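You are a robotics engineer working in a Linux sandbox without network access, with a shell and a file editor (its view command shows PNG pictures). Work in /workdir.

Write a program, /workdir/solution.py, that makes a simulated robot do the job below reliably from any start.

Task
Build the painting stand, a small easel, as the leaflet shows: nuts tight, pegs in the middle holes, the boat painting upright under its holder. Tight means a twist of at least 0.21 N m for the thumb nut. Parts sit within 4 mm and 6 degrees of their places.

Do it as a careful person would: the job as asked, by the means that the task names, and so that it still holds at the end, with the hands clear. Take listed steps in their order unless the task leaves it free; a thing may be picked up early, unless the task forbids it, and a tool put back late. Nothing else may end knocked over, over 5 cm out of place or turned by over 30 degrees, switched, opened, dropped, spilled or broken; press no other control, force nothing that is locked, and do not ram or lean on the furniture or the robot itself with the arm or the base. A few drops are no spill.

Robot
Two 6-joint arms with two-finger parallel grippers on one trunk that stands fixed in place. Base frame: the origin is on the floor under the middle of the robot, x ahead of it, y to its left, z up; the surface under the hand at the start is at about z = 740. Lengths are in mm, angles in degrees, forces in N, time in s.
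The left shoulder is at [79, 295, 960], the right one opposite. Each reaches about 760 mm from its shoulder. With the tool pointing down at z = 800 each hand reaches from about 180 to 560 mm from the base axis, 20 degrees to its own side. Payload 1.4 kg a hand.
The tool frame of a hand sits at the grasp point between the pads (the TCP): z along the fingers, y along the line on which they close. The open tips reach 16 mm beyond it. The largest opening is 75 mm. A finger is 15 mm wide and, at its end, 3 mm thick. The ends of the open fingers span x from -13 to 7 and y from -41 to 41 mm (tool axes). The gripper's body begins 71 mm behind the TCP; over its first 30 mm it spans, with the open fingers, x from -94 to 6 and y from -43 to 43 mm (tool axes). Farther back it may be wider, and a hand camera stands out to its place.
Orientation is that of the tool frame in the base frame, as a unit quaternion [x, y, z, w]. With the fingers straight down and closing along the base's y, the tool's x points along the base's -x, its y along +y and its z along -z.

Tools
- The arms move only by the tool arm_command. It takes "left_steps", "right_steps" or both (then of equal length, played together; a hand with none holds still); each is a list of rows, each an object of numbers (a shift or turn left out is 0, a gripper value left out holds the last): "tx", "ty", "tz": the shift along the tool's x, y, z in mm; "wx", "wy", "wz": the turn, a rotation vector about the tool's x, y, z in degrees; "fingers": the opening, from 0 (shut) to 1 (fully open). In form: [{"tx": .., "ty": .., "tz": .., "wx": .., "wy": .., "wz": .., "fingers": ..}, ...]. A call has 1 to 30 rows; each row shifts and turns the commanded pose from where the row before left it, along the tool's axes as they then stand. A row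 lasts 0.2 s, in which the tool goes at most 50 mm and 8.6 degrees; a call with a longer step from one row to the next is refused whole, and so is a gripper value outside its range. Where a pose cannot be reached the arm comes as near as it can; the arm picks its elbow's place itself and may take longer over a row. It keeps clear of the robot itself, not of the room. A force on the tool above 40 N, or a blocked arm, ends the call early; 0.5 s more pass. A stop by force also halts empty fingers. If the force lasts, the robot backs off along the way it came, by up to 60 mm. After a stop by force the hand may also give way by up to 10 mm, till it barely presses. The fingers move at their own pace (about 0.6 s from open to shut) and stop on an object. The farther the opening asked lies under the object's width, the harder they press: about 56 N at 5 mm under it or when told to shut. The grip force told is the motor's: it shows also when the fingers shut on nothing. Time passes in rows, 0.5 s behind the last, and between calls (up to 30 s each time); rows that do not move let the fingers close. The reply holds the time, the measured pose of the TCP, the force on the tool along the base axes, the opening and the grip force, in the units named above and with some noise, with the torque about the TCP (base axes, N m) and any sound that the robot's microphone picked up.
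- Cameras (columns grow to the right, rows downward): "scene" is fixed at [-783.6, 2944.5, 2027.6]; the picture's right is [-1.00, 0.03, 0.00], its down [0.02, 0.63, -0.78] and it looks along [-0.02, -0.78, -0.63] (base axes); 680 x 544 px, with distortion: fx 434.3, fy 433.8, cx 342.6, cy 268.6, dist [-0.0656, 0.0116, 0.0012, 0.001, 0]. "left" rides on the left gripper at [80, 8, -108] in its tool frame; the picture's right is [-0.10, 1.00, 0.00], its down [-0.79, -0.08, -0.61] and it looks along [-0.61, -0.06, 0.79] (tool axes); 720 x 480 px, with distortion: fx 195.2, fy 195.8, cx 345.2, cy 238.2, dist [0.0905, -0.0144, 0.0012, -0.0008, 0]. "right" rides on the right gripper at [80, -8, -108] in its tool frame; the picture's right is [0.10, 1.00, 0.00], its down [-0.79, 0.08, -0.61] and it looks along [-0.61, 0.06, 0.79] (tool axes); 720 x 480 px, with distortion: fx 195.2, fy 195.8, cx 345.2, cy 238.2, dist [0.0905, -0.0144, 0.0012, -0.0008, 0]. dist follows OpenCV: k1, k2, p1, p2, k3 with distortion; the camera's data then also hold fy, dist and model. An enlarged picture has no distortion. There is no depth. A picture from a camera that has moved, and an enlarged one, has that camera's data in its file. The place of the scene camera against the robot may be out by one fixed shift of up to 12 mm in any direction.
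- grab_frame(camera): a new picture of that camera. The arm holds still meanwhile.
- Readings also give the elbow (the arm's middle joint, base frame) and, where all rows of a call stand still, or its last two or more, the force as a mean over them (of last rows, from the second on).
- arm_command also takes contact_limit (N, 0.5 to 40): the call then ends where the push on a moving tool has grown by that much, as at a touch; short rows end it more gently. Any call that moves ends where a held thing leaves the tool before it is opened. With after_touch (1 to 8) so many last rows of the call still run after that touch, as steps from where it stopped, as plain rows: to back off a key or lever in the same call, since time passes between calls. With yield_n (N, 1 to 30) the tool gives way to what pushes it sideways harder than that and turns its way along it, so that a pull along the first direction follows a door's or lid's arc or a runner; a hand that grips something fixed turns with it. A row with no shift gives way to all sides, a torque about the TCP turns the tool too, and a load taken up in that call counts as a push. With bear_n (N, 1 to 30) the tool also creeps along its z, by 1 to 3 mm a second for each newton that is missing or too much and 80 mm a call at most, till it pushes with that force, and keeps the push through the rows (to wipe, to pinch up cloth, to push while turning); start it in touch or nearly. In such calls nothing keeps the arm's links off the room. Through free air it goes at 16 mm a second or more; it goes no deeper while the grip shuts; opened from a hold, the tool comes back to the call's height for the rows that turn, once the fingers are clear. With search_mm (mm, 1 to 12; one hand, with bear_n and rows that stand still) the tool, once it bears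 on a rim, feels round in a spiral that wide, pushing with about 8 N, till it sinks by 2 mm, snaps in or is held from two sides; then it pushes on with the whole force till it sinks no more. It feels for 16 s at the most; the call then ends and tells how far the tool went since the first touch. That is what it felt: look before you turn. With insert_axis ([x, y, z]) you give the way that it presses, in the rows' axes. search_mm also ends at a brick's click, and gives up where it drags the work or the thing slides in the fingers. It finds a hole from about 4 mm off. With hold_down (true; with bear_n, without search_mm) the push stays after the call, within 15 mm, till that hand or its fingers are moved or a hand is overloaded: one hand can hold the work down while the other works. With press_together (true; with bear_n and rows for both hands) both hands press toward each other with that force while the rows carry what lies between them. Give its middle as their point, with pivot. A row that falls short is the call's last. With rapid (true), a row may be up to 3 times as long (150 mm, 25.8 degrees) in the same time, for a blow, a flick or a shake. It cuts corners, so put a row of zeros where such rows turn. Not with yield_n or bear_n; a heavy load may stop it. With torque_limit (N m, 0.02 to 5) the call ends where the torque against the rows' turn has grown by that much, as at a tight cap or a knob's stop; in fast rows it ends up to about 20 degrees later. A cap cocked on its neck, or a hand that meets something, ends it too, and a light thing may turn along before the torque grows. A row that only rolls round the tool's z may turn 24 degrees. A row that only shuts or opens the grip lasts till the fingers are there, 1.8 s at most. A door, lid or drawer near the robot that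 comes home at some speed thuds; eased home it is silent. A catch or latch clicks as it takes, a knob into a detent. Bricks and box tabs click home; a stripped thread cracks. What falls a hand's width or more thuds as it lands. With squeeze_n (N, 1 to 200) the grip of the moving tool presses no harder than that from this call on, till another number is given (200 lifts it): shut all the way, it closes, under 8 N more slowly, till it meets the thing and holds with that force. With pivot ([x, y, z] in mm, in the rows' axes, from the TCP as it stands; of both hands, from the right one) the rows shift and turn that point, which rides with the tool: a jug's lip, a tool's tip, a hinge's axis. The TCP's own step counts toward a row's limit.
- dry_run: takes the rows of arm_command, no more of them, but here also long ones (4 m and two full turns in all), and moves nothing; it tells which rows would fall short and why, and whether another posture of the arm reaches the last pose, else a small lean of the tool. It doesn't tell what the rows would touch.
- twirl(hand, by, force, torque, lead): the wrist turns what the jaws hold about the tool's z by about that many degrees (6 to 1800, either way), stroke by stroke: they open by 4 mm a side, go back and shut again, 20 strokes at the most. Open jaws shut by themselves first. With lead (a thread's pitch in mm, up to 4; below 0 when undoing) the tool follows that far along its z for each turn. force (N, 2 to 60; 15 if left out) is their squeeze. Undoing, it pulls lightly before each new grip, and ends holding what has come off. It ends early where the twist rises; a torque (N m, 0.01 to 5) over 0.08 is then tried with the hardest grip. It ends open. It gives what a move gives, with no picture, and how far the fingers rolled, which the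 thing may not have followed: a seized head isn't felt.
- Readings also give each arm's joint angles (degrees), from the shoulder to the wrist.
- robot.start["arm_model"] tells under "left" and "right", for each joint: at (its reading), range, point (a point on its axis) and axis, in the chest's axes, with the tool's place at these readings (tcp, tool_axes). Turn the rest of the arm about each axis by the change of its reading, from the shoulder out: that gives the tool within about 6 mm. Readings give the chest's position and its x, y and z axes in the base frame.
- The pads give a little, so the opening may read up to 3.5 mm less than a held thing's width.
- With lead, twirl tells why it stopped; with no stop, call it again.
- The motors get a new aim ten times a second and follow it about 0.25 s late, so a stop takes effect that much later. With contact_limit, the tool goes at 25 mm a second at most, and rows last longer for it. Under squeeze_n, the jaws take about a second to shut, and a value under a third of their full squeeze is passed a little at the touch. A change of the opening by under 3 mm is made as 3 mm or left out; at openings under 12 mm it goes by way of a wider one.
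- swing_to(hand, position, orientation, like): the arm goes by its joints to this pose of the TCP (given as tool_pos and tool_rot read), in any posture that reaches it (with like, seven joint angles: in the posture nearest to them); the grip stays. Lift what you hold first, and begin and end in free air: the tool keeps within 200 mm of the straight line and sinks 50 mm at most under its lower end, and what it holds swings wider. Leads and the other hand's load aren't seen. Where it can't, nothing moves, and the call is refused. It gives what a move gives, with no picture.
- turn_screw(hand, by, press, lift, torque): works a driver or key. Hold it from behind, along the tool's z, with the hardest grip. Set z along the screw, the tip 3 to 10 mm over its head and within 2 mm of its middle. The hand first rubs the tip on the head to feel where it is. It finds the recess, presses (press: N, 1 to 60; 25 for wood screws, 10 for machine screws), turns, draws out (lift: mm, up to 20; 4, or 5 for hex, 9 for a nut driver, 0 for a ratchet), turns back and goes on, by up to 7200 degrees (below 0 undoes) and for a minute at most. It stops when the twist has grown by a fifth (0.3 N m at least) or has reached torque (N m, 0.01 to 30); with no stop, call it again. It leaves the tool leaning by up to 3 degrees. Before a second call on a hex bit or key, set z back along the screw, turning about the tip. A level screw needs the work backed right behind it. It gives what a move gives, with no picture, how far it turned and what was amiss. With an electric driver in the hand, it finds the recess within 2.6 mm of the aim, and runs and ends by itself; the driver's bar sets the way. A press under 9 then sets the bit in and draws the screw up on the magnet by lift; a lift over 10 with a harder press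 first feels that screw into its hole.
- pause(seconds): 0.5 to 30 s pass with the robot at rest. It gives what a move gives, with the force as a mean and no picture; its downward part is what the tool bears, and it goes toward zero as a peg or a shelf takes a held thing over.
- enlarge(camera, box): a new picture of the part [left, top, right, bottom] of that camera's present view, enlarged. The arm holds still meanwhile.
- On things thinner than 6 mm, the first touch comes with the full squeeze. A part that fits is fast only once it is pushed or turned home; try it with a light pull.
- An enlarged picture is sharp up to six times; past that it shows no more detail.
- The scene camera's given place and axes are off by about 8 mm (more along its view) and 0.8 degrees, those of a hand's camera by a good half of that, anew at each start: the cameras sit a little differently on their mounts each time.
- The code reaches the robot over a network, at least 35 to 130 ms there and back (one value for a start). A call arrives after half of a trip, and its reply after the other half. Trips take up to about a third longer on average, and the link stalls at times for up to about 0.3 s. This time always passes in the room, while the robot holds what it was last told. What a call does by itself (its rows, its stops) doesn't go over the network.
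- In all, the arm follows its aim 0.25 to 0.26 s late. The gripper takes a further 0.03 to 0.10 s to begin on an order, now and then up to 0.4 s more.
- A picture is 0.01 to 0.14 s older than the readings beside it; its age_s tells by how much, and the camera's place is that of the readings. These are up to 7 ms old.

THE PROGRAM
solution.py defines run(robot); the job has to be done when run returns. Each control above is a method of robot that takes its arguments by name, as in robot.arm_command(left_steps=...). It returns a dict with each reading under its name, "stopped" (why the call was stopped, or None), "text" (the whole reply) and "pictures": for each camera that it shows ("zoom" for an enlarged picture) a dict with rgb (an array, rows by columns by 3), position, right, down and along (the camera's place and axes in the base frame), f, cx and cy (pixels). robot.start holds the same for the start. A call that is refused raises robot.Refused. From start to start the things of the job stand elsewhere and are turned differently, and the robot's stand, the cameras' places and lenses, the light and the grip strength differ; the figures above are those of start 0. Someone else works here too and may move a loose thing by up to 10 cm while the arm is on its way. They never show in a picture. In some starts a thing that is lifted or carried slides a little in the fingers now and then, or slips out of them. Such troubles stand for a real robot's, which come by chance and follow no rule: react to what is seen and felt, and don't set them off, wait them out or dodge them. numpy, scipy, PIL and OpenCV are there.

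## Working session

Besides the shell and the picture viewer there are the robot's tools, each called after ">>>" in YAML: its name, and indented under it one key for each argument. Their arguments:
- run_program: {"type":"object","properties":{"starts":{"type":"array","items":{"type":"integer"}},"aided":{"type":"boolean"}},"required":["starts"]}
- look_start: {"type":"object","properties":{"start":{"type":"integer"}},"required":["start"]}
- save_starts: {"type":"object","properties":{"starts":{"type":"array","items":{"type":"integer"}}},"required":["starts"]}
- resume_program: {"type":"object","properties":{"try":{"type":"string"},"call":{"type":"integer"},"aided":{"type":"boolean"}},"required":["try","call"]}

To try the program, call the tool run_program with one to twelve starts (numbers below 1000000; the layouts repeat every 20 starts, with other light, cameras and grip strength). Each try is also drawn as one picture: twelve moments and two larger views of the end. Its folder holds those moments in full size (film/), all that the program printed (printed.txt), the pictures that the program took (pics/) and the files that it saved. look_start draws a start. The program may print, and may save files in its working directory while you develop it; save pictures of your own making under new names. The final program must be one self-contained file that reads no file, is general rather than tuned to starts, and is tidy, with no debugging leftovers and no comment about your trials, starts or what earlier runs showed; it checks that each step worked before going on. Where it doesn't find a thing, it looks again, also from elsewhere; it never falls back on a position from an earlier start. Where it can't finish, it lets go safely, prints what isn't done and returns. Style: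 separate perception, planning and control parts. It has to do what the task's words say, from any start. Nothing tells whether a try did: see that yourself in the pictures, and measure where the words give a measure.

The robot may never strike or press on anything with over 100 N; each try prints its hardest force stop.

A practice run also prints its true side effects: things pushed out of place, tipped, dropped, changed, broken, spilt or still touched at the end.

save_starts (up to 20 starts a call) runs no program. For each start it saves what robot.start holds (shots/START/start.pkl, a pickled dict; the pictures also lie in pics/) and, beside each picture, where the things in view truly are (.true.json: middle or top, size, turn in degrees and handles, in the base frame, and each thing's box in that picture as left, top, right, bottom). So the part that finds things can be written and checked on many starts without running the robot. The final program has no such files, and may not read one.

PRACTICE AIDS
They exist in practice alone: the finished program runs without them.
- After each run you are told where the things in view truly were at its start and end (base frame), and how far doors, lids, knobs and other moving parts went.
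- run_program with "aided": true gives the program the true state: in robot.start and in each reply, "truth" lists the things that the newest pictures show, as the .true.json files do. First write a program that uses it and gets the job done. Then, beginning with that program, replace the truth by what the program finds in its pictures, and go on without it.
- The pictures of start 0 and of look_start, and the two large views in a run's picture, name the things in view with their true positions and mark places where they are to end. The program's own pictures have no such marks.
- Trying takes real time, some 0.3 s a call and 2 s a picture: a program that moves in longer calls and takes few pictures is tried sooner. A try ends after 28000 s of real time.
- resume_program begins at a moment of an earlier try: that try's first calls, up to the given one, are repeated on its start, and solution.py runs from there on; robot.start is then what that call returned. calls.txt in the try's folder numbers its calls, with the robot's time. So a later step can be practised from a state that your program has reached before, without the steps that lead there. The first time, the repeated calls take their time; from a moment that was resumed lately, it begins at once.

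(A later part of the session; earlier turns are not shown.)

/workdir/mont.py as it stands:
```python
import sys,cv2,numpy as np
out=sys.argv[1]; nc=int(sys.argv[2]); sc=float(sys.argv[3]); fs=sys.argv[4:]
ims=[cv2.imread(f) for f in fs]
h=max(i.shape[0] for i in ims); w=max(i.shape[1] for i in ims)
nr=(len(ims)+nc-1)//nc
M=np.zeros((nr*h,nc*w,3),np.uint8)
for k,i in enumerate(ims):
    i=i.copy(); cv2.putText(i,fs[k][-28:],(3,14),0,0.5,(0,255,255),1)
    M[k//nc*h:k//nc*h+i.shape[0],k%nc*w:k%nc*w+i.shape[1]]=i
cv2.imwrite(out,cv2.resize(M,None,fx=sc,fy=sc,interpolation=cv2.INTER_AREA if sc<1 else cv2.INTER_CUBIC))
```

```bash
cd /workdir; cat src/46_find.py src/50_scene.py
```

```text
# =============================================================================
# Perception: finding parts anywhere on the table
# =============================================================================

def materials(view, bodies):
    """How likely each pixel is to show each material, judged against the table's colour;
    "open" is where these (shape, pose) bodies do not hide the view."""
    tones = cv2.GaussianBlur(view.tones, (0, 0), 1.0)
    coarse = tones[2::4, 2::4]
    pixels = np.dstack(np.meshgrid(np.arange(coarse.shape[1]), np.arange(coarse.shape[0]))) * 4 + 2
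    hidden = np.isfinite(trace(bodies, view.pose[:3, 3], view.rays(pixels))[0]).reshape(coarse.shape[:2])
    yellow = coarse[..., 1] + coarse[..., 2] / 2
    table = np.median(coarse[yellow > np.percentile(yellow, 92) - 0.4], axis=0)
    odds = {}
    for name in ("wood", "dark", "brass", "table", "paper", "sea"):
        miss = (tones - table - np.subtract(TONES[name], TONES["table"]).astype(np.float32)) / SPREAD_OF_TONES
        odds[name] = (1 + (miss * miss).sum(2) / 4) ** -4
    total = sum(odds.values())
    shown = ~ndimage.binary_dilation(hidden, iterations=2)
    odds["timber"] = odds["wood"] + odds["dark"]
    return {"open": cv2.resize(shown.astype(np.float32), tuple(view.size)), **{name: odds[name] / total for name in odds}}


def spaced(points, count):
    """So many of the points, spread along their longest side."""
    order = np.argsort(points[:, np.ptp(points, axis=0).argmax()], kind="stable")
    return points[order[np.linspace(0, len(points) - 1, count).astype(int)]]


def signature(shape, rest):
    """Groups of probes (material, height, points, inside) that tell a resting part from above."""
    corners = apply(rest, shape.corners)[:, :2]
    middle, half = (corners.max(0) + corners.min(0)) / 2, np.ptp(corners, axis=0) / 2
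    grid = middle + np.dstack(np.meshgrid(*(np.arange(-(h // 2) - 6, h // 2 + 7) * 2 for h in half), indexing="ij"))
    eye = np.r_[middle, 1e5]
    share, solid, _ = shape.cast(apply(inv(rest), eye), (np.c_[grid.reshape(-1, 2), np.zeros(grid.size // 2)] - eye) @ rest[:3, :3])
    hit = np.isfinite(share).reshape(grid.shape[:2])
    height = np.where(hit, 1e5 * (1 - share.reshape(hit.shape)), 0)
    tone = np.array([body.tone for body in shape.solids], object)[solid].reshape(hit.shape)
    pale = "timber" if (tone[hit] == "dark").any() else "brass" if (tone[hit] == "brass").any() else "wood"
    apart, nearest = ndimage.distance_transform_edt(~hit, 2, return_indices=True)
    level = np.round(height[tuple(nearest)] / 5) * 5
    inner = hit & (tone != "steel") & (ndimage.maximum_filter(height, 3) - ndimage.minimum_filter(height, 3) < 6)
    zone = np.trunc((grid - middle) / (half - np.minimum(12, half / 2.5))).clip(-1, 1)
    zone = np.where(half > 20, zone, zone * ~hit[..., None])
    groups = {}
    for cell in zip(*np.nonzero(inner | (np.abs(apart - 7) < 1.5))):
        material = "dark" if hit[cell] and tone[cell] == "dark" else pale
        if hit[cell] or np.abs(zone[cell]).sum() < 2 or half.min() > 20:
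            groups.setdefault((material, level[cell], bool(hit[cell]), *zone[cell]), []).append(grid[cell])
    return [(material, z, spaced(np.array(points), 2 + min(len(points) // 30, 4)), inside)
            for (material, z, inside, *_), points in groups.items() if len(points) > 3]


def agreement(probes, shares):
    """One score from how well each group of probes is borne out; the worst groups count most."""
    lacks = [[1 / (0.1 + share) for probe, share in zip(probes, shares) if probe[3] == inside] for inside in (True, False)]
    return math.prod(len(lack) / sum(lack) - 0.1 for lack in lacks)


class Chart:
    """What some views show of each material at any height, laid out over the table."""

    PITCH = 3.0

    def __init__(self, views, low=(90, -660), high=(930, 720), unseen=0.3):
        self.views, self.low, self.unseen = views, np.array(low, float), unseen
        for view in views:
            view.refresh()
        self.grid = np.dstack(np.meshgrid(*(np.arange(a, b, self.PITCH) for a, b in zip(low, high)), indexing="ij"))
        self.levels, self.layers = {}, {}

    def level(self, view, z):
        """The pixels in which a view shows the cells at this height, and how well."""
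        if (view, z) not in self.levels:
            points = np.dstack([self.grid, np.full(self.grid.shape[:2], TABLE + z)])
            pixels = view.project(points).astype(np.float32)
            rays = view.pose[:3, 3] - points
            weight = 400 ** 2 * np.maximum(rays[..., 2], 60) / np.linalg.norm(rays, axis=2) ** 3
            self.levels[view, z] = pixels, cv2.remap(view.materials["open"], pixels, None, cv2.INTER_LINEAR) * weight
        return self.levels[view, z]

    def layer(self, material, z, inside=True):
        """How likely each cell is to hold this material at that height or, not inside, to be clear of it."""
        if (material, z, inside) not in self.layers:
            total, weights = self.unseen * 0.03, 0.03
            for view in self.views:
                pixels, weight = self.level(view, z)
                seen = cv2.remap(view.materials[material], pixels, None, cv2.INTER_LINEAR)
                if not inside:
                    below, known = self.level(view, 0)
                    seen = 1 - np.minimum(seen, cv2.remap(view.materials[material], below, None, cv2.INTER_LINEAR) + (known == 0))
                total, weights = total + seen * weight, weights + weight
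            self.layers[material, z, inside] = (total / weights).astype(np.float32)
        return self.layers[material, z, inside]

    def score(self, probes, spot):
        """How well a signature is borne out at one pose on the table."""
        return agreement(probes, [
            ndimage.map_coordinates(self.layer(material, z, inside), ((points @ spot[:2, :2].T + spot[:2, 3] - self.low) / self.PITCH).T,
                                    order=1, mode="nearest").mean() for material, z, points, inside in probes])

    def candidates(self, probes, period=360, count=25):
        """The best places for a signature, best first: (score, pose on the table)."""
        radius = max(np.linalg.norm(points, axis=1).max() for _, _, points, _ in probes)
        pad, (rows, cols) = int(radius / self.PITCH) + 2, self.grid.shape[:2]
        layers = [np.pad(self.layer(material, z, inside), pad, constant_values=0.3) for material, z, _, inside in probes]
        yaws = np.linspace(0, period, math.ceil(period / np.clip(600 / radius, 4, 15)), endpoint=False)
        scores = np.zeros((len(yaws), rows, cols), np.float32)
        for score, yaw in zip(scores, yaws):
            groups = [np.round(points @ turn(Z, yaw)[:2, :2].T / self.PITCH).astype(int) + pad for _, _, points, _ in probes]
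            score[:] = agreement(probes, [sum(layer[i:i + rows, j:j + cols] for i, j in cells) / len(cells)
                                          for layer, cells in zip(layers, groups)])
        found = []
        for _ in range(count):
            k, i, j = np.unravel_index(scores.argmax(), scores.shape)
            found.append((float(scores[k, i, j]), shift(*self.grid[i, j], TABLE) @ turn(Z, yaws[k])))
            n = int(np.clip(radius / 3, 15, 33) / self.PITCH)
            scores[np.abs(wrap(yaws - yaws[k], period)) < 45, max(i - n, 0):i + n + 1, max(j - n, 0):j + n + 1] = 0
        return found


# =============================================================================
# Perception: the things on the table and in the hands
# =============================================================================

def row_of(xs, y):
    return np.c_[xs, np.full(len(xs), y)]


PAINTING_SIGNS = [("dark", 30, row_of((-40, -15, 15, 40), -15), True), ("dark", 5, row_of((-40, 0, 40), -34), True),
                  ("dark", 5, row_of((-40, 0, 40), -47), False), ("paper", 160, row_of((-50, -20, 10), -8), True),
                  *(("sea", 42, row_of((46 * s, 52 * s, 58 * s), -8), True) for s in (-1, 1)),
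                  *(("sea", 42, row_of((72 * s, 76 * s), -8), False) for s in (-1, 1))]
LEAFLET_SIGNS = [*(("paper", z, row_of(np.arange(160, 205, 11) * s, z * 0.36 - 96), True) for s in (-1, 1) for z in (12, 60)),
                 *(("paper", 0, row_of(np.arange(20, 205, 36) * s, -106), False) for s in (-1, 1)),
                 *(("paper", 12, row_of((220 * s, 226 * s), -94), False) for s in (-1, 1))]
KIT = ["painting", "mast", "upright", "upright", "rail", "ledge", "peg rack", "holder", "nut", "nut"]


@functools.lru_cache(maxsize=None)
def signs(kind, rest):
    special = {"painting": PAINTING_SIGNS, "leaflet": LEAFLET_SIGNS}
    return special.get(kind.name) or signature(kind.shape, kind.rests[rest])


def on_table(pose, mm, degrees):
    """The covariance of a part that is known to rest on the table, though not quite where."""
    return doubt((mm, mm, 0.3), (0.15, 0.15, degrees), inv(pose) @ shift(*pose[:2, 3], TABLE))


def in_fingers(thing, mm, degrees):
    """The covariance of a held part that may have slid and turned between the pads."""
    return doubt((mm, 0.2, mm), (0.4, degrees, 0.4), inv(thing.place.pose) @ shift(*PAD))


def propped(thing):
    """The same part as it may lie with one end on top of something."""
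    pose, tilt = shift(z=8) @ thing.pose, min(1400 / thing.shape.size.max(), 12)
    return Thing(thing.kind, pose, doubt((5, 5, 8), (tilt, tilt, 4), inv(pose) @ shift(*thing.middle + 8 * Z)))


def wider_doubt(thing):
    """The covariance of a part that does not show where it is due. Only a small one can lie askew on the table."""
    if thing.place.carrier:
        return in_fingers(thing, 7, 5)
    if thing.aloft:
        return doubt(7, 3, shift(*thing.shape.middle))
    return on_table(thing.pose, 8, 3) + doubt(1.5, min((210 / thing.shape.size.max()) ** 2, 8), shift(*thing.shape.middle))


class Thing:
    def __init__(self, kind, pose, covariance):
        self.kind, self.shape, self.sightings = kind, kind.shape, 0
        self.unmoved = False                      # whether it was lost, and then found in the same place
        self.missed = []                          # (width, way of the fingers) of the grips on it that failed
        self.place = Place(pose, covariance)

    @property
    def pose(self):
        return self.place.carrier.tool() @ self.place.pose if self.place.carrier else self.place.pose

    @property
    def middle(self):
        return apply(self.pose, self.shape.middle)

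    @property
    def corners(self):
        return apply(self.pose, self.shape.corners)

    @property
    def height(self):
        """How high it stands on the table, if it is one of the tall things."""
        return self.shape.size[2] if self.kind.name in ("base", "painting", "leaflet") else 0

    @property
    def berth(self):
        """How much wider the fingers open round it; the painting topples at a touch."""
        return 26 if self.kind.name == "painting" else 0

    @property
    def raised(self):
        """Whether it is on a stand of its own, like the painting in the slot of its rest."""
        return self.kind.raised > 0 and self.corners[:, 2].min() > TABLE + 3

    @property
    def aloft(self):
        """Whether it is well off the table, as on the easel."""
        return self.corners[:, 2].min() > TABLE + 16

    def footing(self):
        """Which of its ways of resting it is in, and at what pose on the table."""
        spots = [(k, self.pose @ same @ inv(rest)) for k, rest in enumerate(self.kind.rests) for same in self.kind.alike]
        rest, spot = max(spots, key=lambda each: each[1][2, 2] - abs(each[1][2, 3] - TABLE) / 100)
        return rest, shift(*spot[:2, 3], TABLE) @ turn(Z, heading(spot[:3, 0]))


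class Scene:
    def __init__(self, arms):
        self.estimator = Estimator(arms)
        self.things, self.lost, self.table_rim = [], [], None

    def named(self, name):
        return [thing for thing in self.things if thing.kind.name == name]

    def bodies(self, but=()):
        return [(thing.shape, thing.pose) for thing in self.things if thing not in but]

    def obstacles(self, but=()):
        """The bodies, and the room in which a lost thing that is tall may now stand."""
        return self.bodies(but) + [(Shape([box((-170, 170), (-170, 170), (0, thing.height + 6))]), shift(*thing.middle[:2], TABLE))
                                   for thing in self.lost if thing.height]

    def add(self, thing):
        self.things.append(thing)
        self.estimator.track(thing.place)

    def remove(self, thing):
        self.things.remove(thing)
        self.estimator.forget(thing.place)

    def lose(self, thing):
        """A thing is not where it was believed to be; it has to be looked for."""
        self.put(thing, thing.pose, doubt(0, 0))
        self.remove(thing)
        self.lost.append(thing)

    def put(self, thing, pose, covariance, carrier=None):
        self.estimator.forget(thing.place)
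        thing.place = Place(pose, covariance, carrier)
        self.estimator.track(thing.place)

    def loosen(self, thing, covariance):
        """It may have shifted by so much since it was last seen."""
        self.estimator.loosen(thing.place, covariance)

    def see_fingers(self, shot):
        """Learn from a picture of its own fingers how a camera sits."""
        fit = fit_part(shot, gripper(shot.widths[shot.arm])[0], shot.tools[shot.arm], doubt(4, 0.8))
        if fit.found > 0.4:
            self.estimator.update(shot, {Place(np.eye(4), doubt(0, 0), shot.arm): fit})

    def fit(self, shot, thing, wider=0):
        shot.refresh()
        covariance = self.estimator.expected(shot, thing.place) + doubt(0.5, 0.3, shift(*thing.shape.middle)) + wider
        others = [(other.shape, other.place.pose_in(shot)) for other in self.things if other is not thing]
        return fit_part(shot, thing.shape, thing.place.pose_in(shot), covariance, shot.robot + others)

    def sight(self, shot, *things, least=0.4):
        """Correct the places of things by a picture; one that does not show where due is sought
        a little farther off. Returns whether the picture shows them all."""
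        fits = {}
        for thing in things:
            fit = self.fit(shot, thing)
            enough = least - 0.1 * min(fit.count / 400, 1)
            if fit.count >= 40 and fit.found < enough:
                wider = wider_doubt(thing)
                refit = self.fit(shot, thing, wider)
                if refit.count >= 40 and refit.found > max(enough + 0.05, fit.found + 0.15):
                    self.loosen(thing, wider)
                    fit = refit
            if fit.count >= 12 and fit.found >= enough:
                fits[thing.place] = fit
                thing.sightings += 1
        if fits:
            self.estimator.update(shot, fits)
        return len(fits) == len(things)

    def hunt(self, thing, shots, rng, starts=30):
        """Seek a part that has come to rest askew somewhere near its place, in several shots at once.
        Returns whether they show it."""
        middle, best, most = shift(*thing.shape.middle), None, 0.35
        for shot in shots:
            shot.refresh()
        for _ in range(starts):
            pose, covariance = thing.pose @ about(middle, from_step(rng.normal(0, (8, 9, 9, 10, 3, 3)))), doubt(6, (6, 3, 3), middle)
            founds = []
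            for shot in rng.choice(shots, len(shots), replace=False).tolist() * 2:
                fit = fit_part(shot, thing.shape, pose, covariance, shot.robot + self.bodies(but=(thing,)))
                founds.append(fit.found)
                if fit.found > 0.3:
                    pose, covariance = fit.pose, np.linalg.inv(np.linalg.inv(covariance) + 0.02 * fit.information) + doubt(1.5, 1, middle)
                elif max(founds) < 0.3:
                    break
            if len(founds) == 2 * len(shots) and np.mean(founds[len(shots):]) > most:
                best, most = pose, np.mean(founds[len(shots):])
        if best is not None:
            self.put(thing, best, doubt(2.5, 2, middle))
        return best is not None and sum(self.sight(shot, thing) for shot in shots) > 1

    def best_shots(self, shots, thing):
        """Those of the shots that show most of a thing, the largest picture of it first."""
        worth = {}
        for shot in shots:
            points = apply(thing.pose, thing.shape.skin)
            pixels = shot.project(points)
            shown = cv2.remap(shot.materials["open"], pixels[None].astype(np.float32), None, cv2.INTER_LINEAR).mean()
            if shown > 0.5:
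                worth[shot] = shown ** 2 * shot.f[0] / np.linalg.norm(points.mean(0) - shot.pose[:3, 3])
        return sorted(worth, key=worth.get, reverse=True)

    def crowds(self, thing):
        """Whether a thing would lie inside one that is known."""
        inner = apply(thing.pose, (thing.shape.skin + thing.shape.middle) / 2)
        return any((other.shape.distance(apply(inv(other.pose), inner), 5) < 1).mean() > 0.15
                   for other in self.things if other.kind.name != thing.kind.name + " rest")

    def borne_out(self, shot, thing):
        """How well a shot shows a supposed thing; less so if others would hide most of it."""
        fit = self.fit(shot, thing)
        return fit.found * min(2 * fit.count / (len(Outline(shot, thing.shape, thing.pose, shot.robot).pixels) + 1), 1)

    def guesses(self, chart, kind, rest, mm):
        """(score, thing) for the free places whose colours suit a kind in one of its rests, the best first."""
        for score, spot in chart.candidates(signs(kind, rest), kind.period(kind.rests[rest])):
            pose = spot @ kind.rests[rest]
            thing = Thing(kind, pose, on_table(pose, mm, 4))
            if score > 0.2 and not self.crowds(thing) and self.best_shots(chart.views, thing):
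                yield score, thing

    def find(self, chart, kind, mm=3.0, fallen=False):
        """The likeliest thing of this kind in the chart that is not yet known, or None.
        One that has fallen may lie any way up, and partly on something else."""
        lengthy = kind.shape.size.max() > 150     # then its edges tell more than its colours
        things = [guess for rest in range(len(kind.rests) if fallen else 1)
                  for guess in itertools.islice(self.guesses(chart, kind, rest, mm), (4 + 2 * fallen) * (1 + lengthy))]
        best, most = None, 0.45
        for score, flat in things:
            if score > (0.4 if lengthy else 0.55) * max(score for score, _ in things):
                shots = self.best_shots(chart.views, flat)[:2]
                for thing, handicap in [(flat, 0), (propped(flat), 0.13)][:1 + (fallen and not flat.height)]:
                    found = np.mean([self.borne_out(shot, thing) for shot in shots]) - handicap
                    if found > 0.35 and (2 * found + score) / 3 > most:
                        best, most = thing, (2 * found + score) / 3
        return best

    def adopt(self, thing, shots):
        """Take in a thing that was found. Parts and the rests on which they come count as things of their own."""
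        self.add(thing)
        shots = self.best_shots(shots, thing)
        for shot in shots:
            self.sight(shot, thing, least=0.5)
        if thing.kind.name == "peg rack":
            self.remove(thing)
            for name, pose in [("peg rest", thing.pose), *(("peg", thing.pose @ pose) for pose in RACKED)]:
                self.add(Thing(KINDS[name], pose, on_table(pose, 1.5, 2)))
        if thing.raised:
            kind, spot = KINDS[thing.kind.name + " rest"], thing.footing()[1]
            for stale in self.named(kind.name):
                self.remove(stale)
            stands = [Thing(kind, spot @ pose, on_table(spot @ pose, 1.5, 2)) for pose in thing.kind.stands]
            self.add(max(stands, key=lambda stand: sum(self.fit(shot, stand).found for shot in shots[:2])))

    def find_base(self, shots):
        """Find the base in the shot that shows it best, and learn the arms' errors from all shots of it."""
        kind = KINDS["base"]
        charts = [Chart([shot], (160, -400), (760, 400)) for shot in shots]
        for chart in sorted(charts, key=lambda chart: -chart.candidates(signs(kind, 0), count=1)[0][0]):
            base, first = self.find(chart, kind, mm=8), chart.views[0]
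            if base:
                self.add(base)
                self.loosen(base, on_table(base.pose, 25, 4))
                for shot in sorted(self.best_shots(shots, base), key=lambda shot: (shot is not first, shot.arm is not first.arm)):
                    self.sight(shot, base, least=0.5)
                return base
        return None

    def find_rest(self, shots):
        """Find the leaflet, the other parts and the rim of the table."""
        leaflet = self.find(Chart(shots, (90, -560), (930, 560)), KINDS["leaflet"])
        if leaflet:
            self.adopt(leaflet, shots)
        for name in KIT:
            thing = self.find(Chart(shots), KINDS[name])
            if thing:
                self.adopt(thing, shots)
            else:
                self.lost.append(Thing(KINDS[name], self.named("base")[0].pose, doubt(0, 0)))
        chart = Chart(shots)
        self.table_rim = ConvexHull(chart.grid[ndimage.binary_opening(chart.layer("table", 0) > 0.7, iterations=4)]).equations

    def find_lost(self, thing, shots):
        """Find a lost thing, whichever way up it lies. Returns whether the shots show it."""
        found = self.find(Chart(shots), thing.kind, fallen=True)
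        if found:
            last, thing.place = thing.middle, found.place
            self.lost.remove(thing)
            self.adopt(thing, shots)
            thing.unmoved = np.linalg.norm(thing.middle - last) < 7
        return found is not None

    def inland(self, points):
        """How far inside the table's rim the outermost of these points lies."""
        return -(points[..., :2] @ self.table_rim[:, :2].T + self.table_rim[:, 2]).max((-1, -2))

    def lies_there(self, shot, thing):
        """Whether the colours in a shot leave no doubt that a thing lies where it is believed to."""
        if thing.kind.name == "painting" or (thing.kind.name == "nut" and self.fit(shot, thing).found > 0.6):
            return True                           # the painting's edge has no colours, and a nut may shine like the table
        (rest, spot), reach = thing.footing(), thing.shape.size.max() / 2 + 30
        if thing.middle[2] > apply(spot @ thing.kind.rests[rest], thing.shape.middle)[2] + 6:
            return True                           # the colours round a propped part are not the table's
        shot.refresh()
        chart = Chart([shot], spot[:2, 3] - reach, spot[:2, 3] + reach, unseen=1.0)
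        return chart.score(signs(thing.kind, rest), spot) > 0.3
```

>>> run_program:
  starts: [127,129,133,135,137,138,121,131]

```text
start 127: the program ran to its end; ended at 1549 s after 773 calls; force stops 0; side effects: none; picture: runs/052_start127/film.png
truly, at the start (base frame, mm): easel base middle [308.0, -38.0, 775.0], turned 78.0 degrees; easel upright middle [275.0, 268.0, 749.0], turned -3.0 degrees; ledge peg middle [318.0, -265.0, 758.0], turned -74.0 degrees; easel upright middle [361.0, 325.0, 749.0], turned 8.0 degrees; ledge peg middle [335.0, -324.0, 758.0], turned -74.0 degrees; easel mast middle [220.0, 314.0, 746.0], turned 0.0 degrees; cross rail middle [523.0, 155.0, 747.0], turned -81.0 degrees; canvas ledge middle [429.0, 284.0, 755.0], turned -90.0 degrees; canvas holder middle [409.0, -427.0, 751.0], turned -64.0 degrees; boat painting middle [548.0, -203.0, 836.0], turned -118.0 degrees; thumb nut middle [232.0, -259.0, 747.0], turned -56.0 degrees; thumb nut middle [256.0, -399.0, 747.0], turned -107.0 degrees; peg rest middle [323.0, -296.0, 749.0], turned -74.0 degrees; slotted rest middle [548.0, -203.0, 755.0], turned -118.0 degrees
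truly, at the end (base frame, mm): easel base middle [271.0, -76.0, 775.0], turned -114.0 degrees; easel upright middle [312.0, 15.0, 871.0], turned 66.0 degrees; ledge peg middle [319.0, -268.0, 758.0], turned -73.0 degrees; easel upright middle [231.0, -167.0, 871.0], turned 66.0 degrees; ledge peg middle [280.0, 29.0, 844.0], turned -111.0 degrees; easel mast middle [279.0, -79.0, 920.0], turned -114.0 degrees; cross rail middle [284.0, -82.0, 962.0], turned -114.0 degrees; canvas ledge middle [429.0, 284.0, 755.0], turned -90.0 degrees; canvas holder middle [409.0, -427.0, 751.0], turned -64.0 degrees; boat painting middle [548.0, -203.0, 836.0], turned -118.0 degrees; thumb nut middle [245.0, -174.0, 976.0], turned -141.0 degrees; thumb nut middle [326.0, 9.0, 976.0], turned -148.0 degrees; peg rest middle [323.0, -297.0, 749.0], turned -73.0 degrees; slotted rest middle [548.0, -203.0, 755.0], turned -118.0 degrees
Trouble: the base has slipped out of the fingers
Trouble: the upright has slipped out of the fingers
Trouble: no grasp brings the peg to its place
Trouble: no grasp brings the peg to its place
Trouble: no grasp brings the peg to its place
Trouble: no grasp brings the peg to its place
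Trouble: no grasp brings the peg to its place
Trouble: no grasp brings the peg to its place
Trouble: no grasp brings the peg to its place
Trouble: no grasp brings the peg to its place
Trouble: no grasp brings the peg to its place
Trouble: no grasp brings the peg to its place
Not done: right peg, ledge, left peg pressed home, right peg pressed home, painting, holder

start 129: the program ran to its end; ended at 2075 s after 1176 calls; force stops 0; side effects: none; picture: runs/052_start129/film.png
truly, at the start (base frame, mm): easel base middle [501.0, -118.0, 775.0], turned 93.0 degrees; easel upright middle [421.0, 224.0, 749.0], turned -6.0 degrees; ledge peg middle [409.0, -289.0, 758.0], turned -87.0 degrees; easel upright middle [490.0, 224.0, 749.0], turned 0.0 degrees; ledge peg middle [412.0, -350.0, 758.0], turned -87.0 degrees; easel mast middle [346.0, 212.0, 746.0], turned -3.0 degrees; cross rail middle [536.0, 235.0, 747.0], turned 94.0 degrees; canvas ledge middle [639.0, 253.0, 755.0], turned -95.0 degrees; canvas holder middle [554.0, -536.0, 751.0], turned 116.0 degrees; boat painting middle [680.0, -321.0, 836.0], turned -80.0 degrees; thumb nut middle [344.0, -73.0, 747.0], turned 97.0 degrees; thumb nut middle [505.0, -426.0, 747.0], turned 2.0 degrees; peg rest middle [406.0, -319.0, 749.0], turned -87.0 degrees
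truly, at the end (base frame, mm): easel base middle [356.0, -79.0, 774.0], turned -82.0 degrees; easel upright middle [368.0, -178.0, 871.0], turned 98.0 degrees; ledge peg middle [335.0, -182.0, 843.0], turned -93.0 degrees; easel upright middle [341.0, 20.0, 870.0], turned 98.0 degrees; ledge peg middle [308.0, 15.0, 842.0], turned -84.0 degrees; easel mast middle [361.0, -78.0, 919.0], turned -82.0 degrees; cross rail middle [366.0, -78.0, 961.0], turned 98.0 degrees; canvas ledge middle [320.0, -84.0, 855.0], turned -82.0 degrees; canvas holder middle [365.0, -77.0, 1042.0], turned -82.0 degrees; boat painting middle [345.0, -81.0, 949.0], turned -82.0 degrees; thumb nut middle [381.0, -176.0, 975.0], turned 69.0 degrees; thumb nut middle [354.0, 21.0, 975.0], turned -29.0 degrees; peg rest middle [406.0, -320.0, 749.0], turned -87.0 degrees
Trouble: the rail has slipped out of the fingers
Trouble: the mast has slipped out of the fingers
Trouble: the left hand cannot reach there
The stand is built.

start 133: the program ran to its end; ended at 1754 s after 1004 calls; force stops 0; side effects: none; picture: runs/052_start133/film.png
truly, at the start (base frame, mm): easel base middle [491.0, -129.0, 775.0], turned 79.0 degrees; easel upright middle [440.0, 163.0, 749.0], turned -4.0 degrees; ledge peg middle [500.0, -348.0, 758.0], turned -91.0 degrees; easel upright middle [500.0, 154.0, 749.0], turned -6.0 degrees; ledge peg middle [500.0, -409.0, 758.0], turned -91.0 degrees; easel mast middle [381.0, 225.0, 746.0], turned 0.0 degrees; cross rail middle [559.0, 174.0, 747.0], turned -89.0 degrees; canvas ledge middle [629.0, 168.0, 755.0], turned -83.0 degrees; canvas holder middle [387.0, -519.0, 751.0], turned -14.0 degrees; boat painting middle [641.0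, -428.0, 836.0], turned -63.0 degrees; thumb nut middle [337.0, -325.0, 747.0], turned 145.0 degrees; thumb nut middle [648.0, -534.0, 747.0], turned -9.0 degrees; peg rest middle [496.0, -379.0, 749.0], turned -91.0 degrees
truly, at the end (base frame, mm): easel base middle [360.0, -109.0, 774.0], turned -81.0 degrees; easel upright middle [343.0, -10.0, 870.0], turned 99.0 degrees; ledge peg middle [310.0, -16.0, 842.0], turned -80.0 degrees; easel upright middle [374.0, -208.0, 871.0], turned 98.0 degrees; ledge peg middle [340.0, -212.0, 843.0], turned -93.0 degrees; easel mast middle [366.0, -107.0, 919.0], turned -81.0 degrees; cross rail middle [371.0, -107.0, 961.0], turned -81.0 degrees; canvas ledge middle [325.0, -114.0, 855.0], turned -81.0 degrees; canvas holder middle [371.0, -105.0, 1041.0], turned -81.0 degrees; boat painting middle [349.0, -109.0, 949.0], turned -81.0 degrees; thumb nut middle [387.0, -205.0, 975.0], turned -31.0 degrees; peg rest middle [496.0, -379.0, 749.0], turned -90.0 degrees; slotted rest middle [638.0, -429.0, 755.0], turned -63.0 degrees
The stand is built.

start 135: the program ran to its end; ended at 1935 s after 1062 calls; force stops 0; side effects: none; picture: runs/052_start135/film.png
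truly, at the start (base frame, mm): easel base middle [352.0, 33.0, 775.0], turned 88.0 degrees; easel upright middle [271.0, 366.0, 749.0], turned 1.0 degrees; ledge peg middle [324.0, -203.0, 758.0], turned -53.0 degrees; easel upright middle [334.0, 305.0, 749.0], turned 3.0 degrees; ledge peg middle [360.0, -252.0, 758.0], turned -53.0 degrees; easel mast middle [214.0, 351.0, 746.0], turned -2.0 degrees; cross rail middle [422.0, 318.0, 747.0], turned 92.0 degrees; canvas ledge middle [521.0, 259.0, 755.0], turned -91.0 degrees; canvas holder middle [389.0, -344.0, 751.0], turned -17.0 degrees; boat painting middle [469.0, -229.0, 836.0], turned -84.0 degrees; thumb nut middle [175.0, -61.0, 747.0], turned -11.0 degrees; thumb nut middle [304.0, -324.0, 747.0], turned 98.0 degrees; peg rest middle [339.0, -230.0, 749.0], turned -53.0 degrees; slotted rest middle [469.0, -229.0, 755.0], turned -84.0 degrees
truly, at the end (base frame, mm): easel base middle [325.0, 27.0, 775.0], turned -93.0 degrees; easel upright middle [330.0, 127.0, 871.0], turned 87.0 degrees; ledge peg middle [286.0, -71.0, 844.0], turned -106.0 degrees; easel upright middle [320.0, -73.0, 871.0], turned 87.0 degrees; ledge peg middle [296.0, 129.0, 844.0], turned -95.0 degrees; easel mast middle [333.0, 26.0, 920.0], turned -93.0 degrees; cross rail middle [339.0, 26.0, 962.0], turned 87.0 degrees; canvas ledge middle [291.0, 29.0, 857.0], turned -93.0 degrees; canvas holder middle [339.0, 26.0, 1042.0], turned -93.0 degrees; boat painting middle [316.0, 28.0, 950.0], turned -93.0 degrees; thumb nut middle [345.0, 126.0, 976.0], turned 14.0 degrees; thumb nut middle [335.0, -74.0, 976.0], turned -155.0 degrees; peg rest middle [341.0, -232.0, 749.0], turned -52.0 degrees; slotted rest middle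 [469.0, -229.0, 755.0], turned -84.0 degrees
Trouble: the grip on the nut is amiss
Trouble: the grip on the nut is amiss
Trouble: the grip on the nut is amiss
Trouble: the grip on the nut is amiss
Trouble: the grip on the nut is amiss
Trouble: the holder is not where it was
Trouble: the holder does not sit in its place
The stand is built.

start 137: the program ran to its end; ended at 1989 s after 1169 calls; force stops 0; side effects: none; picture: runs/052_start137/film.png
truly, at the start (base frame, mm): easel base middle [306.0, -144.0, 775.0], turned 169.0 degrees; easel upright middle [263.0, 207.0, 749.0], turned -7.0 degrees; ledge peg middle [350.0, -319.0, 758.0], turned -83.0 degrees; easel upright middle [324.0, 158.0, 749.0], turned 2.0 degrees; ledge peg middle [358.0, -380.0, 758.0], turned -83.0 degrees; easel mast middle [186.0, 227.0, 746.0], turned 0.0 degrees; cross rail middle [381.0, 254.0, 747.0], turned 85.0 degrees; canvas ledge middle [481.0, 212.0, 755.0], turned -96.0 degrees; canvas holder middle [281.0, -539.0, 751.0], turned -119.0 degrees; boat painting middle [489.0, -398.0, 836.0], turned -85.0 degrees; thumb nut middle [241.0, -315.0, 747.0], turned -100.0 degrees; thumb nut middle [215.0, -385.0, 747.0], turned 55.0 degrees; peg rest middle [350.0, -350.0, 749.0], turned -83.0 degrees; slotted rest middle [489.0, -398.0, 755.0], turned -85.0 degrees; leaflet middle [648.0, 168.0, 873.0], turned -87.0 degrees
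truly, at the end (base frame, mm): easel base middle [354.0, -95.0, 775.0], turned -91.0 degrees; easel upright middle [355.0, 5.0, 871.0], turned 89.0 degrees; ledge peg middle [321.0, 5.0, 844.0], turned 59.0 degrees; easel upright middle [353.0, -194.0, 871.0], turned 89.0 degrees; ledge peg middle [319.0, -194.0, 844.0], turned -97.0 degrees; easel mast middle [362.0, -95.0, 920.0], turned 89.0 degrees; cross rail middle [367.0, -95.0, 962.0], turned 89.0 degrees; canvas ledge middle [320.0, -95.0, 857.0], turned -91.0 degrees; canvas holder middle [368.0, -95.0, 1042.0], turned -91.0 degrees; boat painting middle [344.0, -95.0, 950.0], turned -91.0 degrees; thumb nut middle [370.0, 5.0, 976.0], turned -49.0 degrees; thumb nut middle [367.0, -195.0, 976.0], turned 115.0 degrees; peg rest middle [350.0, -349.0, 749.0], turned -83.0 degrees; slotted rest middle [489.0, -398.0, 755.0], turned -85.0 degrees
The stand is built.

start 138: the program ran to its end; ended at 1944 s after 1108 calls; force stops 0; side effects: none; picture: runs/052_start138/film.png
truly, at the start (base frame, mm): easel base middle [459.0, -42.0, 775.0], turned -91.0 degrees; easel upright middle [379.0, 262.0, 749.0], turned -2.0 degrees; ledge peg middle [472.0, -295.0, 758.0], turned -72.0 degrees; easel upright middle [435.0, 235.0, 749.0], turned -1.0 degrees; ledge peg middle [490.0, -353.0, 758.0], turned -72.0 degrees; easel mast middle [284.0, 209.0, 746.0], turned 3.0 degrees; cross rail middle [496.0, 221.0, 747.0], turned -92.0 degrees; canvas ledge middle [567.0, 259.0, 755.0], turned -84.0 degrees; canvas holder middle [364.0, -385.0, 751.0], turned -164.0 degrees; boat painting middle [679.0, -321.0, 836.0], turned -117.0 degrees; thumb nut middle [335.0, -291.0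, 747.0], turned -69.0 degrees; thumb nut middle [293.0, -402.0, 747.0], turned 167.0 degrees; peg rest middle [477.0, -325.0, 749.0], turned -72.0 degrees
truly, at the end (base frame, mm): easel base middle [367.0, -87.0, 775.0], turned -83.0 degrees; easel upright middle [380.0, -186.0, 871.0], turned 97.0 degrees; ledge peg middle [321.0, 7.0, 844.0], turned -81.0 degrees; easel upright middle [354.0, 12.0, 871.0], turned 97.0 degrees; ledge peg middle [346.0, -190.0, 844.0], turned -96.0 degrees; easel mast middle [374.0, -86.0, 920.0], turned -83.0 degrees; cross rail middle [380.0, -86.0, 962.0], turned -83.0 degrees; canvas ledge middle [333.0, -92.0, 857.0], turned -83.0 degrees; canvas holder middle [380.0, -85.0, 1042.0], turned -83.0 degrees; boat painting middle [358.0, -88.0, 950.0], turned -82.0 degrees; thumb nut middle [369.0, 14.0, 976.0], turned -131.0 degrees; thumb nut middle [395.0, -184.0, 976.0], turned -90.0 degrees; peg rest middle [476.0, -325.0, 749.0], turned -71.0 degrees
Trouble: the upright is not where it was
Trouble: the rail has slipped out of the fingers
Trouble: the nut does not sit in its place
Trouble: the ledge has slipped out of the fingers
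The stand is built.

start 121: the program ran to its end; ended at 1703 s after 943 calls; force stops 0; side effects: none; picture: runs/052_start121/film.png
truly, at the start (base frame, mm): easel base middle [445.0, -19.0, 775.0], turned 176.0 degrees; easel upright middle [275.0, 339.0, 749.0], turned 10.0 degrees; ledge peg middle [263.0, -185.0, 758.0], turned -95.0 degrees; easel upright middle [349.0, 294.0, 749.0], turned -4.0 degrees; ledge peg middle [258.0, -246.0, 758.0], turned -95.0 degrees; easel mast middle [200.0, 354.0, 746.0], turned 4.0 degrees; cross rail middle [412.0, 327.0, 747.0], turned -90.0 degrees; canvas ledge middle [473.0, 302.0, 755.0], turned -94.0 degrees; canvas holder middle [370.0, -428.0, 751.0], turned -78.0 degrees; boat painting middle [461.0, -310.0, 836.0], turned -74.0 degrees; thumb nut middle [268.0, 69.0, 747.0], turned -123.0 degrees; thumb nut middle [282.0, -301.0, 747.0], turned -21.0 degrees; peg rest middle [256.0, -215.0, 749.0], turned -95.0 degrees; slotted rest middle [461.0, -310.0, 755.0], turned -74.0 degrees
truly, at the end (base frame, mm): easel base middle [333.0, 26.0, 775.0], turned -98.0 degrees; easel upright middle [347.0, 125.0, 871.0], turned 82.0 degrees; ledge peg middle [313.0, 129.0, 843.0], turned -103.0 degrees; easel upright middle [318.0, -73.0, 871.0], turned 82.0 degrees; ledge peg middle [284.0, -67.0, 843.0], turned -109.0 degrees; easel mast middle [340.0, 25.0, 920.0], turned -98.0 degrees; cross rail middle [346.0, 24.0, 962.0], turned -98.0 degrees; canvas ledge middle [298.0, 32.0, 856.0], turned -98.0 degrees; canvas holder middle [347.0, 25.0, 1042.0], turned -98.0 degrees; boat painting middle [323.0, 29.0, 950.0], turned -98.0 degrees; thumb nut middle [333.0, -75.0,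 976.0], turned -78.0 degrees; thumb nut middle [361.0, 123.0, 976.0], turned -1.0 degrees; peg rest middle [256.0, -215.0, 749.0], turned -96.0 degrees; slotted rest middle [466.0, -309.0, 755.0], turned -65.0 degrees; leaflet middle [675.0, 372.0, 873.0], turned -74.0 degrees
Trouble: the base is not where it was
Trouble: the upright is not where it was
The stand is built.

start 131: the program ran to its end; ended at 1903 s after 1031 calls; force stops 0; side effects: none; picture: runs/052_start131/film.png
truly, at the start (base frame, mm): easel base middle [452.0, -4.0, 775.0], turned -91.0 degrees; easel upright middle [344.0, 273.0, 749.0], turned -2.0 degrees; ledge peg middle [322.0, -222.0, 758.0], turned -80.0 degrees; easel upright middle [390.0, 274.0, 749.0], turned 0.0 degrees; ledge peg middle [333.0, -282.0, 758.0], turned -80.0 degrees; easel mast middle [264.0, 282.0, 746.0], turned -9.0 degrees; cross rail middle [449.0, 291.0, 747.0], turned 88.0 degrees; canvas ledge middle [568.0, 295.0, 755.0], turned 94.0 degrees; canvas holder middle [400.0, -424.0, 751.0], turned 55.0 degrees; boat painting middle [540.0, -248.0, 836.0], turned -107.0 degrees; thumb nut middle [241.0, -191.0, 747.0], turned 60.0 degrees; thumb nut middle [449.0, -306.0, 747.0], turned 75.0 degrees; peg rest middle [323.0, -253.0, 749.0], turned -80.0 degrees; slotted rest middle [540.0, -248.0, 755.0], turned -107.0 degrees
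truly, at the end (base frame, mm): easel base middle [328.0, 2.0, 775.0], turned -99.0 degrees; easel upright middle [313.0, -97.0, 871.0], turned 81.0 degrees; ledge peg middle [279.0, -92.0, 844.0], turned -105.0 degrees; easel upright middle [343.0, 101.0, 871.0], turned 81.0 degrees; ledge peg middle [310.0, 106.0, 844.0], turned -112.0 degrees; easel mast middle [336.0, 1.0, 920.0], turned -99.0 degrees; cross rail middle [341.0, 0.0, 962.0], turned -99.0 degrees; canvas ledge middle [294.0, 7.0, 857.0], turned -99.0 degrees; canvas holder middle [342.0, 0.0, 1042.0], turned -99.0 degrees; boat painting middle [320.0, 3.0, 950.0], turned -99.0 degrees; thumb nut middle [358.0, 99.0, 976.0], turned 112.0 degrees; thumb nut middle [328.0, -99.0, 976.0], turned 4.0 degrees; peg rest middle [323.0, -254.0, 749.0], turned -79.0 degrees; slotted rest middle [540.0, -248.0, 755.0], turned -107.0 degrees
Trouble: the mast has slipped out of the fingers
The stand is built.
```

View /workdir/runs/052_start127/film.png

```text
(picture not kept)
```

```bash
cd /workdir; ls runs/052_start127 runs/052_start127/film; cat dev/harness.py; cat dev/off.py; head -c 1500 runs/052_start127/calls.txt
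```

```text
runs/052_start127:
calls.txt
film
film.png
pics
printed.txt
solution.py

runs/052_start127/film:
00_0s.png
01_65s.png
02_114s.png
03_188s.png
04_271s.png
05_379s.png
06_524s.png
07_725s.png
08_953s.png
09_1176s.png
10_1387s.png
11_1549s.png


# ---------------------------------------------------------------- dev harness
import pickle, glob, time, os, io
np.set_printoptions(precision=1, suppress=True, linewidth=170)
_G = globals()
class Proxy:
    def __init__(s, robot):
        s._r, s.n, s.start, s.Refused, s.t, s.truth, s.last = robot, 0, robot.start, robot.Refused, robot.start.get('time_s'), None, None
    def __getattr__(s, name):
        def call(**k):
            s.n += 1
            r = getattr(s._r, name)(**k); s.last = r
            s.t = r.get('time_s', s.t)
            if r.get('truth'): s.truth = r['truth']
            if r.get('stopped'): print(f'  [{s.n}] stopped:', str(r['stopped'])[:160])
            return r
        return call
def _ids():
    d = {id(v): ('g', k) for k, v in _G.items() if (isinstance(v, type) and v.__module__ == Proxy.__module__) or isinstance(v, Shape)}
    d.update({id(v): ('k', k) for k, v in KINDS.items()}); d.update({id(v): ('s', k) for k, v in SEATS.items()})
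    return d
def dump(obj, f):
    ids = _ids()
    class P(pickle.Pickler):
        def persistent_id(s, o): return ('r', 0) if type(o) is Proxy else ids.get(id(o))
    with open(f, 'wb') as h: P(h).dump(obj)
def undump(f, robot=None):
    class U(pickle.Unpickler):
        def persistent_load(s, p): return robot if p[0] == 'r' else {'g': _G, 'k': KINDS, 's': SEATS}[p[0]][p[1]]
    with open(f, 'rb') as h: return U(h).load()
def cp(w, name):
    r = w.robot.pause(seconds=0.5)
    dump((w, w.robot.n, name), f"cp_{r['time_s']:.1f}_{r['left_tool_pos'][0]:.1f}.pkl"); print(f'CP {name} call={w.robot.n} t={r["time_s"]:.0f}')
def resume(robot):
    R = Proxy(robot)
    if not R.start.get('time_s'): return R, None, None
    def key(f):
        t, x = map(float, os.path.basename(f)[3:-4].split('_'))
        return (round(abs(t - R.start['time_s']) / 1.5) + round(abs(x - R.start['left_tool_pos'][0]) / 3), -os.path.getmtime(f))
    f = min(glob.glob("/workdir/runs/*/cp_*.pkl"), key=key); print('resume', f[14:], key(f)[0])
    w, R.n, name = undump(f, R)
    for h in w.hands: h.read(R.start); h.slipped = False; h.bound = ()
    return R, w, name
def overlay(shot, items, f):
    im = np.ascontiguousarray(shot.rgb[..., ::-1]).copy()
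    for (shape, pose, others), c in zip(items, ((0, 255, 0), (255, 0, 255), (255, 255, 0))):
        o = Outline(shot, shape, pose, others)
        for p, t in zip(o.pixels, o.along):
            cv2.line(im, tuple(((p - t * 1.2) * 16).astype(int)), tuple(((p + t * 1.2) * 16).astype(int)), c, 1, cv2.LINE_AA, 4)
    cv2.imwrite(f, im)
VERB = [1]; _k = [0]
_fit = Scene.fit; _sight = Scene.sight; _upd = Estimator.update; LOG = []
def _f(s, shot, thing, *a):
    f = _fit(s, shot, thing, *a); _fs.append((thing, thing.place.pose_in(shot), f)); return f
_fs = []; _sur = [0]
def _u(e, shot, fits):
    _sur[0] = _upd(e, shot, fits); return _sur[0]
def _s(s, shot, *things, **k):
    _fs.clear(); _sur[0] = -1; shot.refresh(); cam = shot.pose; ok = _sight(s, shot, *things, **k)
    if VERB[0]:
        _k[0] += 1; o = f"  s{_k[0]} {shot.arm.name[0]}"; items = []
        for thing, before, f in _fs:
            d = to_step(inv(before @ shift(*thing.shape.middle)) @ f.pose @ shift(*thing.shape.middle))
            o += f" {thing.kind.name}{'*' if thing.place.carrier else ''} {f.found:.2f}/{f.count} {d}"
            items.append((thing.shape, shot.pose @ inv(cam) @ f.pose, shot.robot + [(o.shape, o.place.pose_in(shot)) for o in s.things if o is not thing]))
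        print(o, f'x{_sur[0]:.0f}', '' if ok else 'NO'); overlay(shot, items, f's{_k[0]}.jpg')
    return ok
Scene.fit, Scene.sight, Estimator.update = _f, _s, _u
_agree = Chart.score
def _sc(s, *a):
    v = _agree(s, *a)
    if VERB[0] and v < 0.75: print(f'  colours {v:.2f}')
    return v
Chart.score = _sc
def quiet(fn):
    def f(*a, **k):
        v = VERB[0]; VERB[0] = 0
        try: return fn(*a, **k)
        finally: VERB[0] = v
    return f
Worker.survey = quiet(Worker.survey)
_take = Worker.take
def _t(w, move):
    thing = move.thing; T = thing.pose @ move.pick
    print(f'[{w.robot.n}] take {thing.kind.name} {move.hand.name} m={move.merit:.1f} last={move.last} at {T[:3,3].round()} z={(T[:3,2]*10).round()} w={move.width} skew={gap(move.pick,move.tool)[1]:.0f}')
    _take(w, move)
    if VERB[0]: print('  width', move.hand.width)
Worker.take = _t
def _tell(cls, name):
    fn = getattr(cls, name)
    def f(w, *a, **k):
        print(f'[{w.robot.n}] {name}', *[x.kind.name + str(x.middle.round()) for x in a if isinstance(x, Thing)]); return fn(w, *a, **k)
    setattr(cls, name, f)
for _n in ('search', 'drag', 'put_away', 'pass_on'): _tell(Worker, _n)
_tell(Scene, "hunt") if 0 else 0
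_hunt = Scene.hunt
def _h(s, t, *a):
    r = _hunt(s, t, *a); print("hunt", t.kind.name, r); return r
Scene.hunt = _h
_play = Hand.play
def _p(h, *a, **k):
    r = _play(h, *a, **k)
    with open('lead.txt', 'a') as f: print(h.side, *h.q.round(2), *(h.aim - h.q).round(2), *h.force, *h.torque, int('left_mean force' in h.robot.last), file=f)
    return r
Hand.play = _p
import traceback
def tell(R, w, n):
    T = R.grab_frame(camera='scene').get('truth') or []
    ups = sorted([np.array(t['centre'], float) for t in T if t['name'].endswith('upright')], key=lambda c: -c[1])
    if len(ups) < 2: return print('TRUE', n, '?')
    x = unit((ups[1] - ups[0]) * (1, 1, 0)); F = frame(x, Z, (ups[0] + ups[1]) / 2) @ turn(X, -8) @ shift(0, 0.5, -(105.5 - 40))
    print('TRUE', n, *[f"{t['name'].split()[-1][:3]} {apply(inv(F), np.array(t['centre'], float)).round().astype(int)} {t['tilt']}" for t in sorted(T, key=lambda t: t['name'])
                       if t['centre'][2] > 800 and t['name'].split()[-1] in ('peg', 'ledge', 'painting', 'holder') and (n == 'holder' or t['centre'][2] < 900)])
def job(robot, skip=(), loud=(), until=None, verb=1):
    R, w, name = resume(robot)
    w = w or Builder(R)
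    steps = [("survey", w.survey), ("base", w.set_up), ("gather", w.gather), *((n, functools.partial(w.fit, s)) for n, s in SEATS.items())]
    steps[-2:-2] = [(f"{side} press", functools.partial(w.press_home, SEATS[f"{side} peg"])) for side in SIDES]
    if name: steps = steps[[n for n, _ in steps].index(name) + 1:]
    for n, step in steps:
        if n in skip: continue
        VERB[0] = 2 if n in loud else verb
        if not persist(w, step, w.recover, 7): print('NOT DONE', n); break
        if n == 'survey': print([(t.kind.name, *t.middle[:2].round().astype(int).tolist()) for t in w.scene.things], 'lost', [t.kind.name for t in w.scene.lost]) if verb else 0
        cp(w, n)
        if R.start.get('truth') and n.split()[-1] in ('peg', 'ledge', 'press', 'painting', 'holder'): tell(R, w, n)
        if n == until: return
    else: print('BUILT')
    persist(w, w.stand_back, lambda: None, 3)
import sys; sys.path.insert(0,'/workdir')
exec(open('/workdir/lib.py').read()+open('/workdir/dev/harness.py').read())
def ld(f):
    import pickle
    class U(pickle.Unpickler):
        def persistent_load(s,p): return None if p[0]=='r' else {'g':globals(),'k':KINDS,'s':SEATS}[p[0]][p[1]]
        def find_class(s,m,n): return globals()[n] if m in('solution','__main__','program') else super().find_class(m,n)
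    return U(open(glob.glob('/workdir/runs/'+f)[0],'rb')).load()
import json,re
from PIL import Image
def shot_of(hand,p,width=None):
    d=json.load(open(p[:-3]+'json')); d['rgb']=np.array(Image.open(p).convert('RGB'))
    hand.q=joints(hand.side,camera_pose(d)@inv(hand.seat)); hand.width=width or hand.width
    return Shot(d,hand,(hand,hand.other))
def cp_of(run,name):
    for f in glob.glob(f'/workdir/runs/{run}/cp_*'):
        w,n,nm=undump(f)
        if nm==name:
            for t in w.scene.things: t.__dict__.setdefault('unmoved',False); t.__dict__.setdefault('missed',[])
            return w
def pics_of(run,lo,hi):
    R='/workdir/runs/'+run
    calls=[int(l.split()[0]) for l in open(R+'/calls.txt') if 'enlarge' in l]
    pics=sorted(glob.glob(R+'/pics/*_zoom.png'),key=lambda f:int(os.path.basename(f).split('_')[0]))
    return [p for c,p in zip(calls,pics) if lo<=c<=hi]
1 1.6 s pause
2 1.6 s grab_frame
3 1.7 s grab_frame
4 1.8 s enlarge
5 1.9 s enlarge
6 4.5 s arm_command
7 7.9 s arm_command
8 8.9 s arm_command
9 8.9 s enlarge
10 10.9 s arm_command
11 11.0 s enlarge
12 13.6 s arm_command
13 13.6 s enlarge
14 15.4 s arm_command
15 15.4 s enlarge
16 17.2 s arm_command
17 17.2 s enlarge
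18 19.8 s arm_command
19 20.8 s arm_command
20 20.9 s enlarge
21 22.8 s arm_command
22 22.9 s enlarge
23 25.5 s arm_command
24 25.5 s enlarge
25 27.3 s arm_command
26 27.4 s enlarge
27 29.3 s arm_command
28 29.4 s enlarge
29 32.0 s arm_command
30 65.2 s arm_command
31 65.2 s enlarge
32 66.9 s arm_command
33 68.2 s arm_command
34 69.2 s arm_command
35 70.0 s arm_command
36 71.1 s arm_command
37 73.1 s arm_command
38 73.2 s enlarge
39 77.5 s arm_command
40 78.4 s arm_command
41 83.8 s arm_command
42 84.8 s arm_command
43 89.3 s arm_command
44 89.3 s enlarge
45 93.5 s arm_command
46 93.5 s enlarge
47 106.8 s arm_command
48 108.2 s arm_command
49 113.9 s arm_command
50 114.0 s enlarge
51 115.9 s arm_command
52 117.1 s arm_command
53 117.8 s arm_command
54 118.8 s arm_command
55 120.0 s arm_command
56 121.9 s arm_command
57 122.0 s enlarge
58 130.5 s arm_command
59 132.6 s arm_command
60 132.7 s enlarge
61 134.1 s arm_command
62 135.2 s arm_command
63 136.8 s arm_command
64 137.8 s arm_command
65 138.9 s arm_command
66 140.9 s arm_command
67 140.9 s enlarge
68 150.1 s arm_command
69 152.9 s arm_command
70 152.9 s enlarge
71 154.9 s arm_command
72 156.1 s arm_command
```

```bash
cd /workdir; cat pic.py; grep -c enlarge runs/052_start127/calls.txt; grep enlarge runs/052_start127/calls.txt | awk '{printf "%s:%d ", $1,$2}'; python3 pic.py 052_start127 31 150
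```

```text
import sys,glob,os,subprocess
R=glob.glob('runs/'+sys.argv[1])[0]; lo,hi=map(int,sys.argv[2:4])
calls=[int(l.split()[0]) for l in open(R+'/calls.txt') if 'enlarge' in l]
pics=sorted(glob.glob(R+'/pics/*_zoom.png'),key=lambda f:int(os.path.basename(f).split('_')[0]))
sel=[(c,p) for c,p in zip(calls,pics) if lo<=c<=hi]
print(len(calls),len(pics),[(c,os.path.basename(p)[:-9]) for c,p in sel])
if len(sys.argv)>4: subprocess.run(['python3','mont.py','v/a.png',sys.argv[4],sys.argv[5]]+[p for c,p in sel])
117
4:1 5:1 9:8 11:11 13:13 15:15 17:17 20:20 22:22 24:25 26:27 28:29 31:65 38:73 44:89 46:93 50:114 57:122 60:132 67:140 70:152 80:170 82:172 84:177 87:190 89:193 92:206 98:214 100:219 101:220 103:225 105:232 128:256 129:256 132:260 137:279 144:287 146:294 153:302 157:315 163:322 166:333 167:333 169:340 171:347 201:379 202:379 205:382 208:394 216:403 218:407 219:407 221:416 223:421 240:438 241:438 244:442 248:454 254:461 256:466 261:472 264:477 275:487 276:487 290:504 291:505 298:512 308:522 423:792 425:798 431:805 433:811 435:815 439:821 447:829 448:829 459:843 460:843 467:851 476:860 590:1123 594:1134 600:1141 603:1151 604:1151 606:1156 609:1165 632:1189 633:1189 634:1189 636:1197 638:1205 662:1230 663:1230 666:1234 669:1253 677:1262 679:1267 686:1275 689:1288 696:1296 699:1305 700:1305 702:1312 704:1317 720:1335 721:1335 724:1338 730:1366 735:1386 740:1407 745:1428 750:1449 755:1469 760:1489 765:1510 770:1531 117 117 [(31, '037'), (38, '045'), (44, '054'), (46, '056'), (50, '062'), (57, '070'), (60, '074'), (67, '082'), (70, '086'), (80, '098'), (82, '100'), (84, '103'), (87, '107'), (89, '109'), (92, '113'), (98, '120'), (100, '122'), (101, '123'), (103, '126'), (105, '128'), (128, '153'), (129, '154'), (132, '157'), (137, '163'), (144, '171'), (146, '173')]
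```

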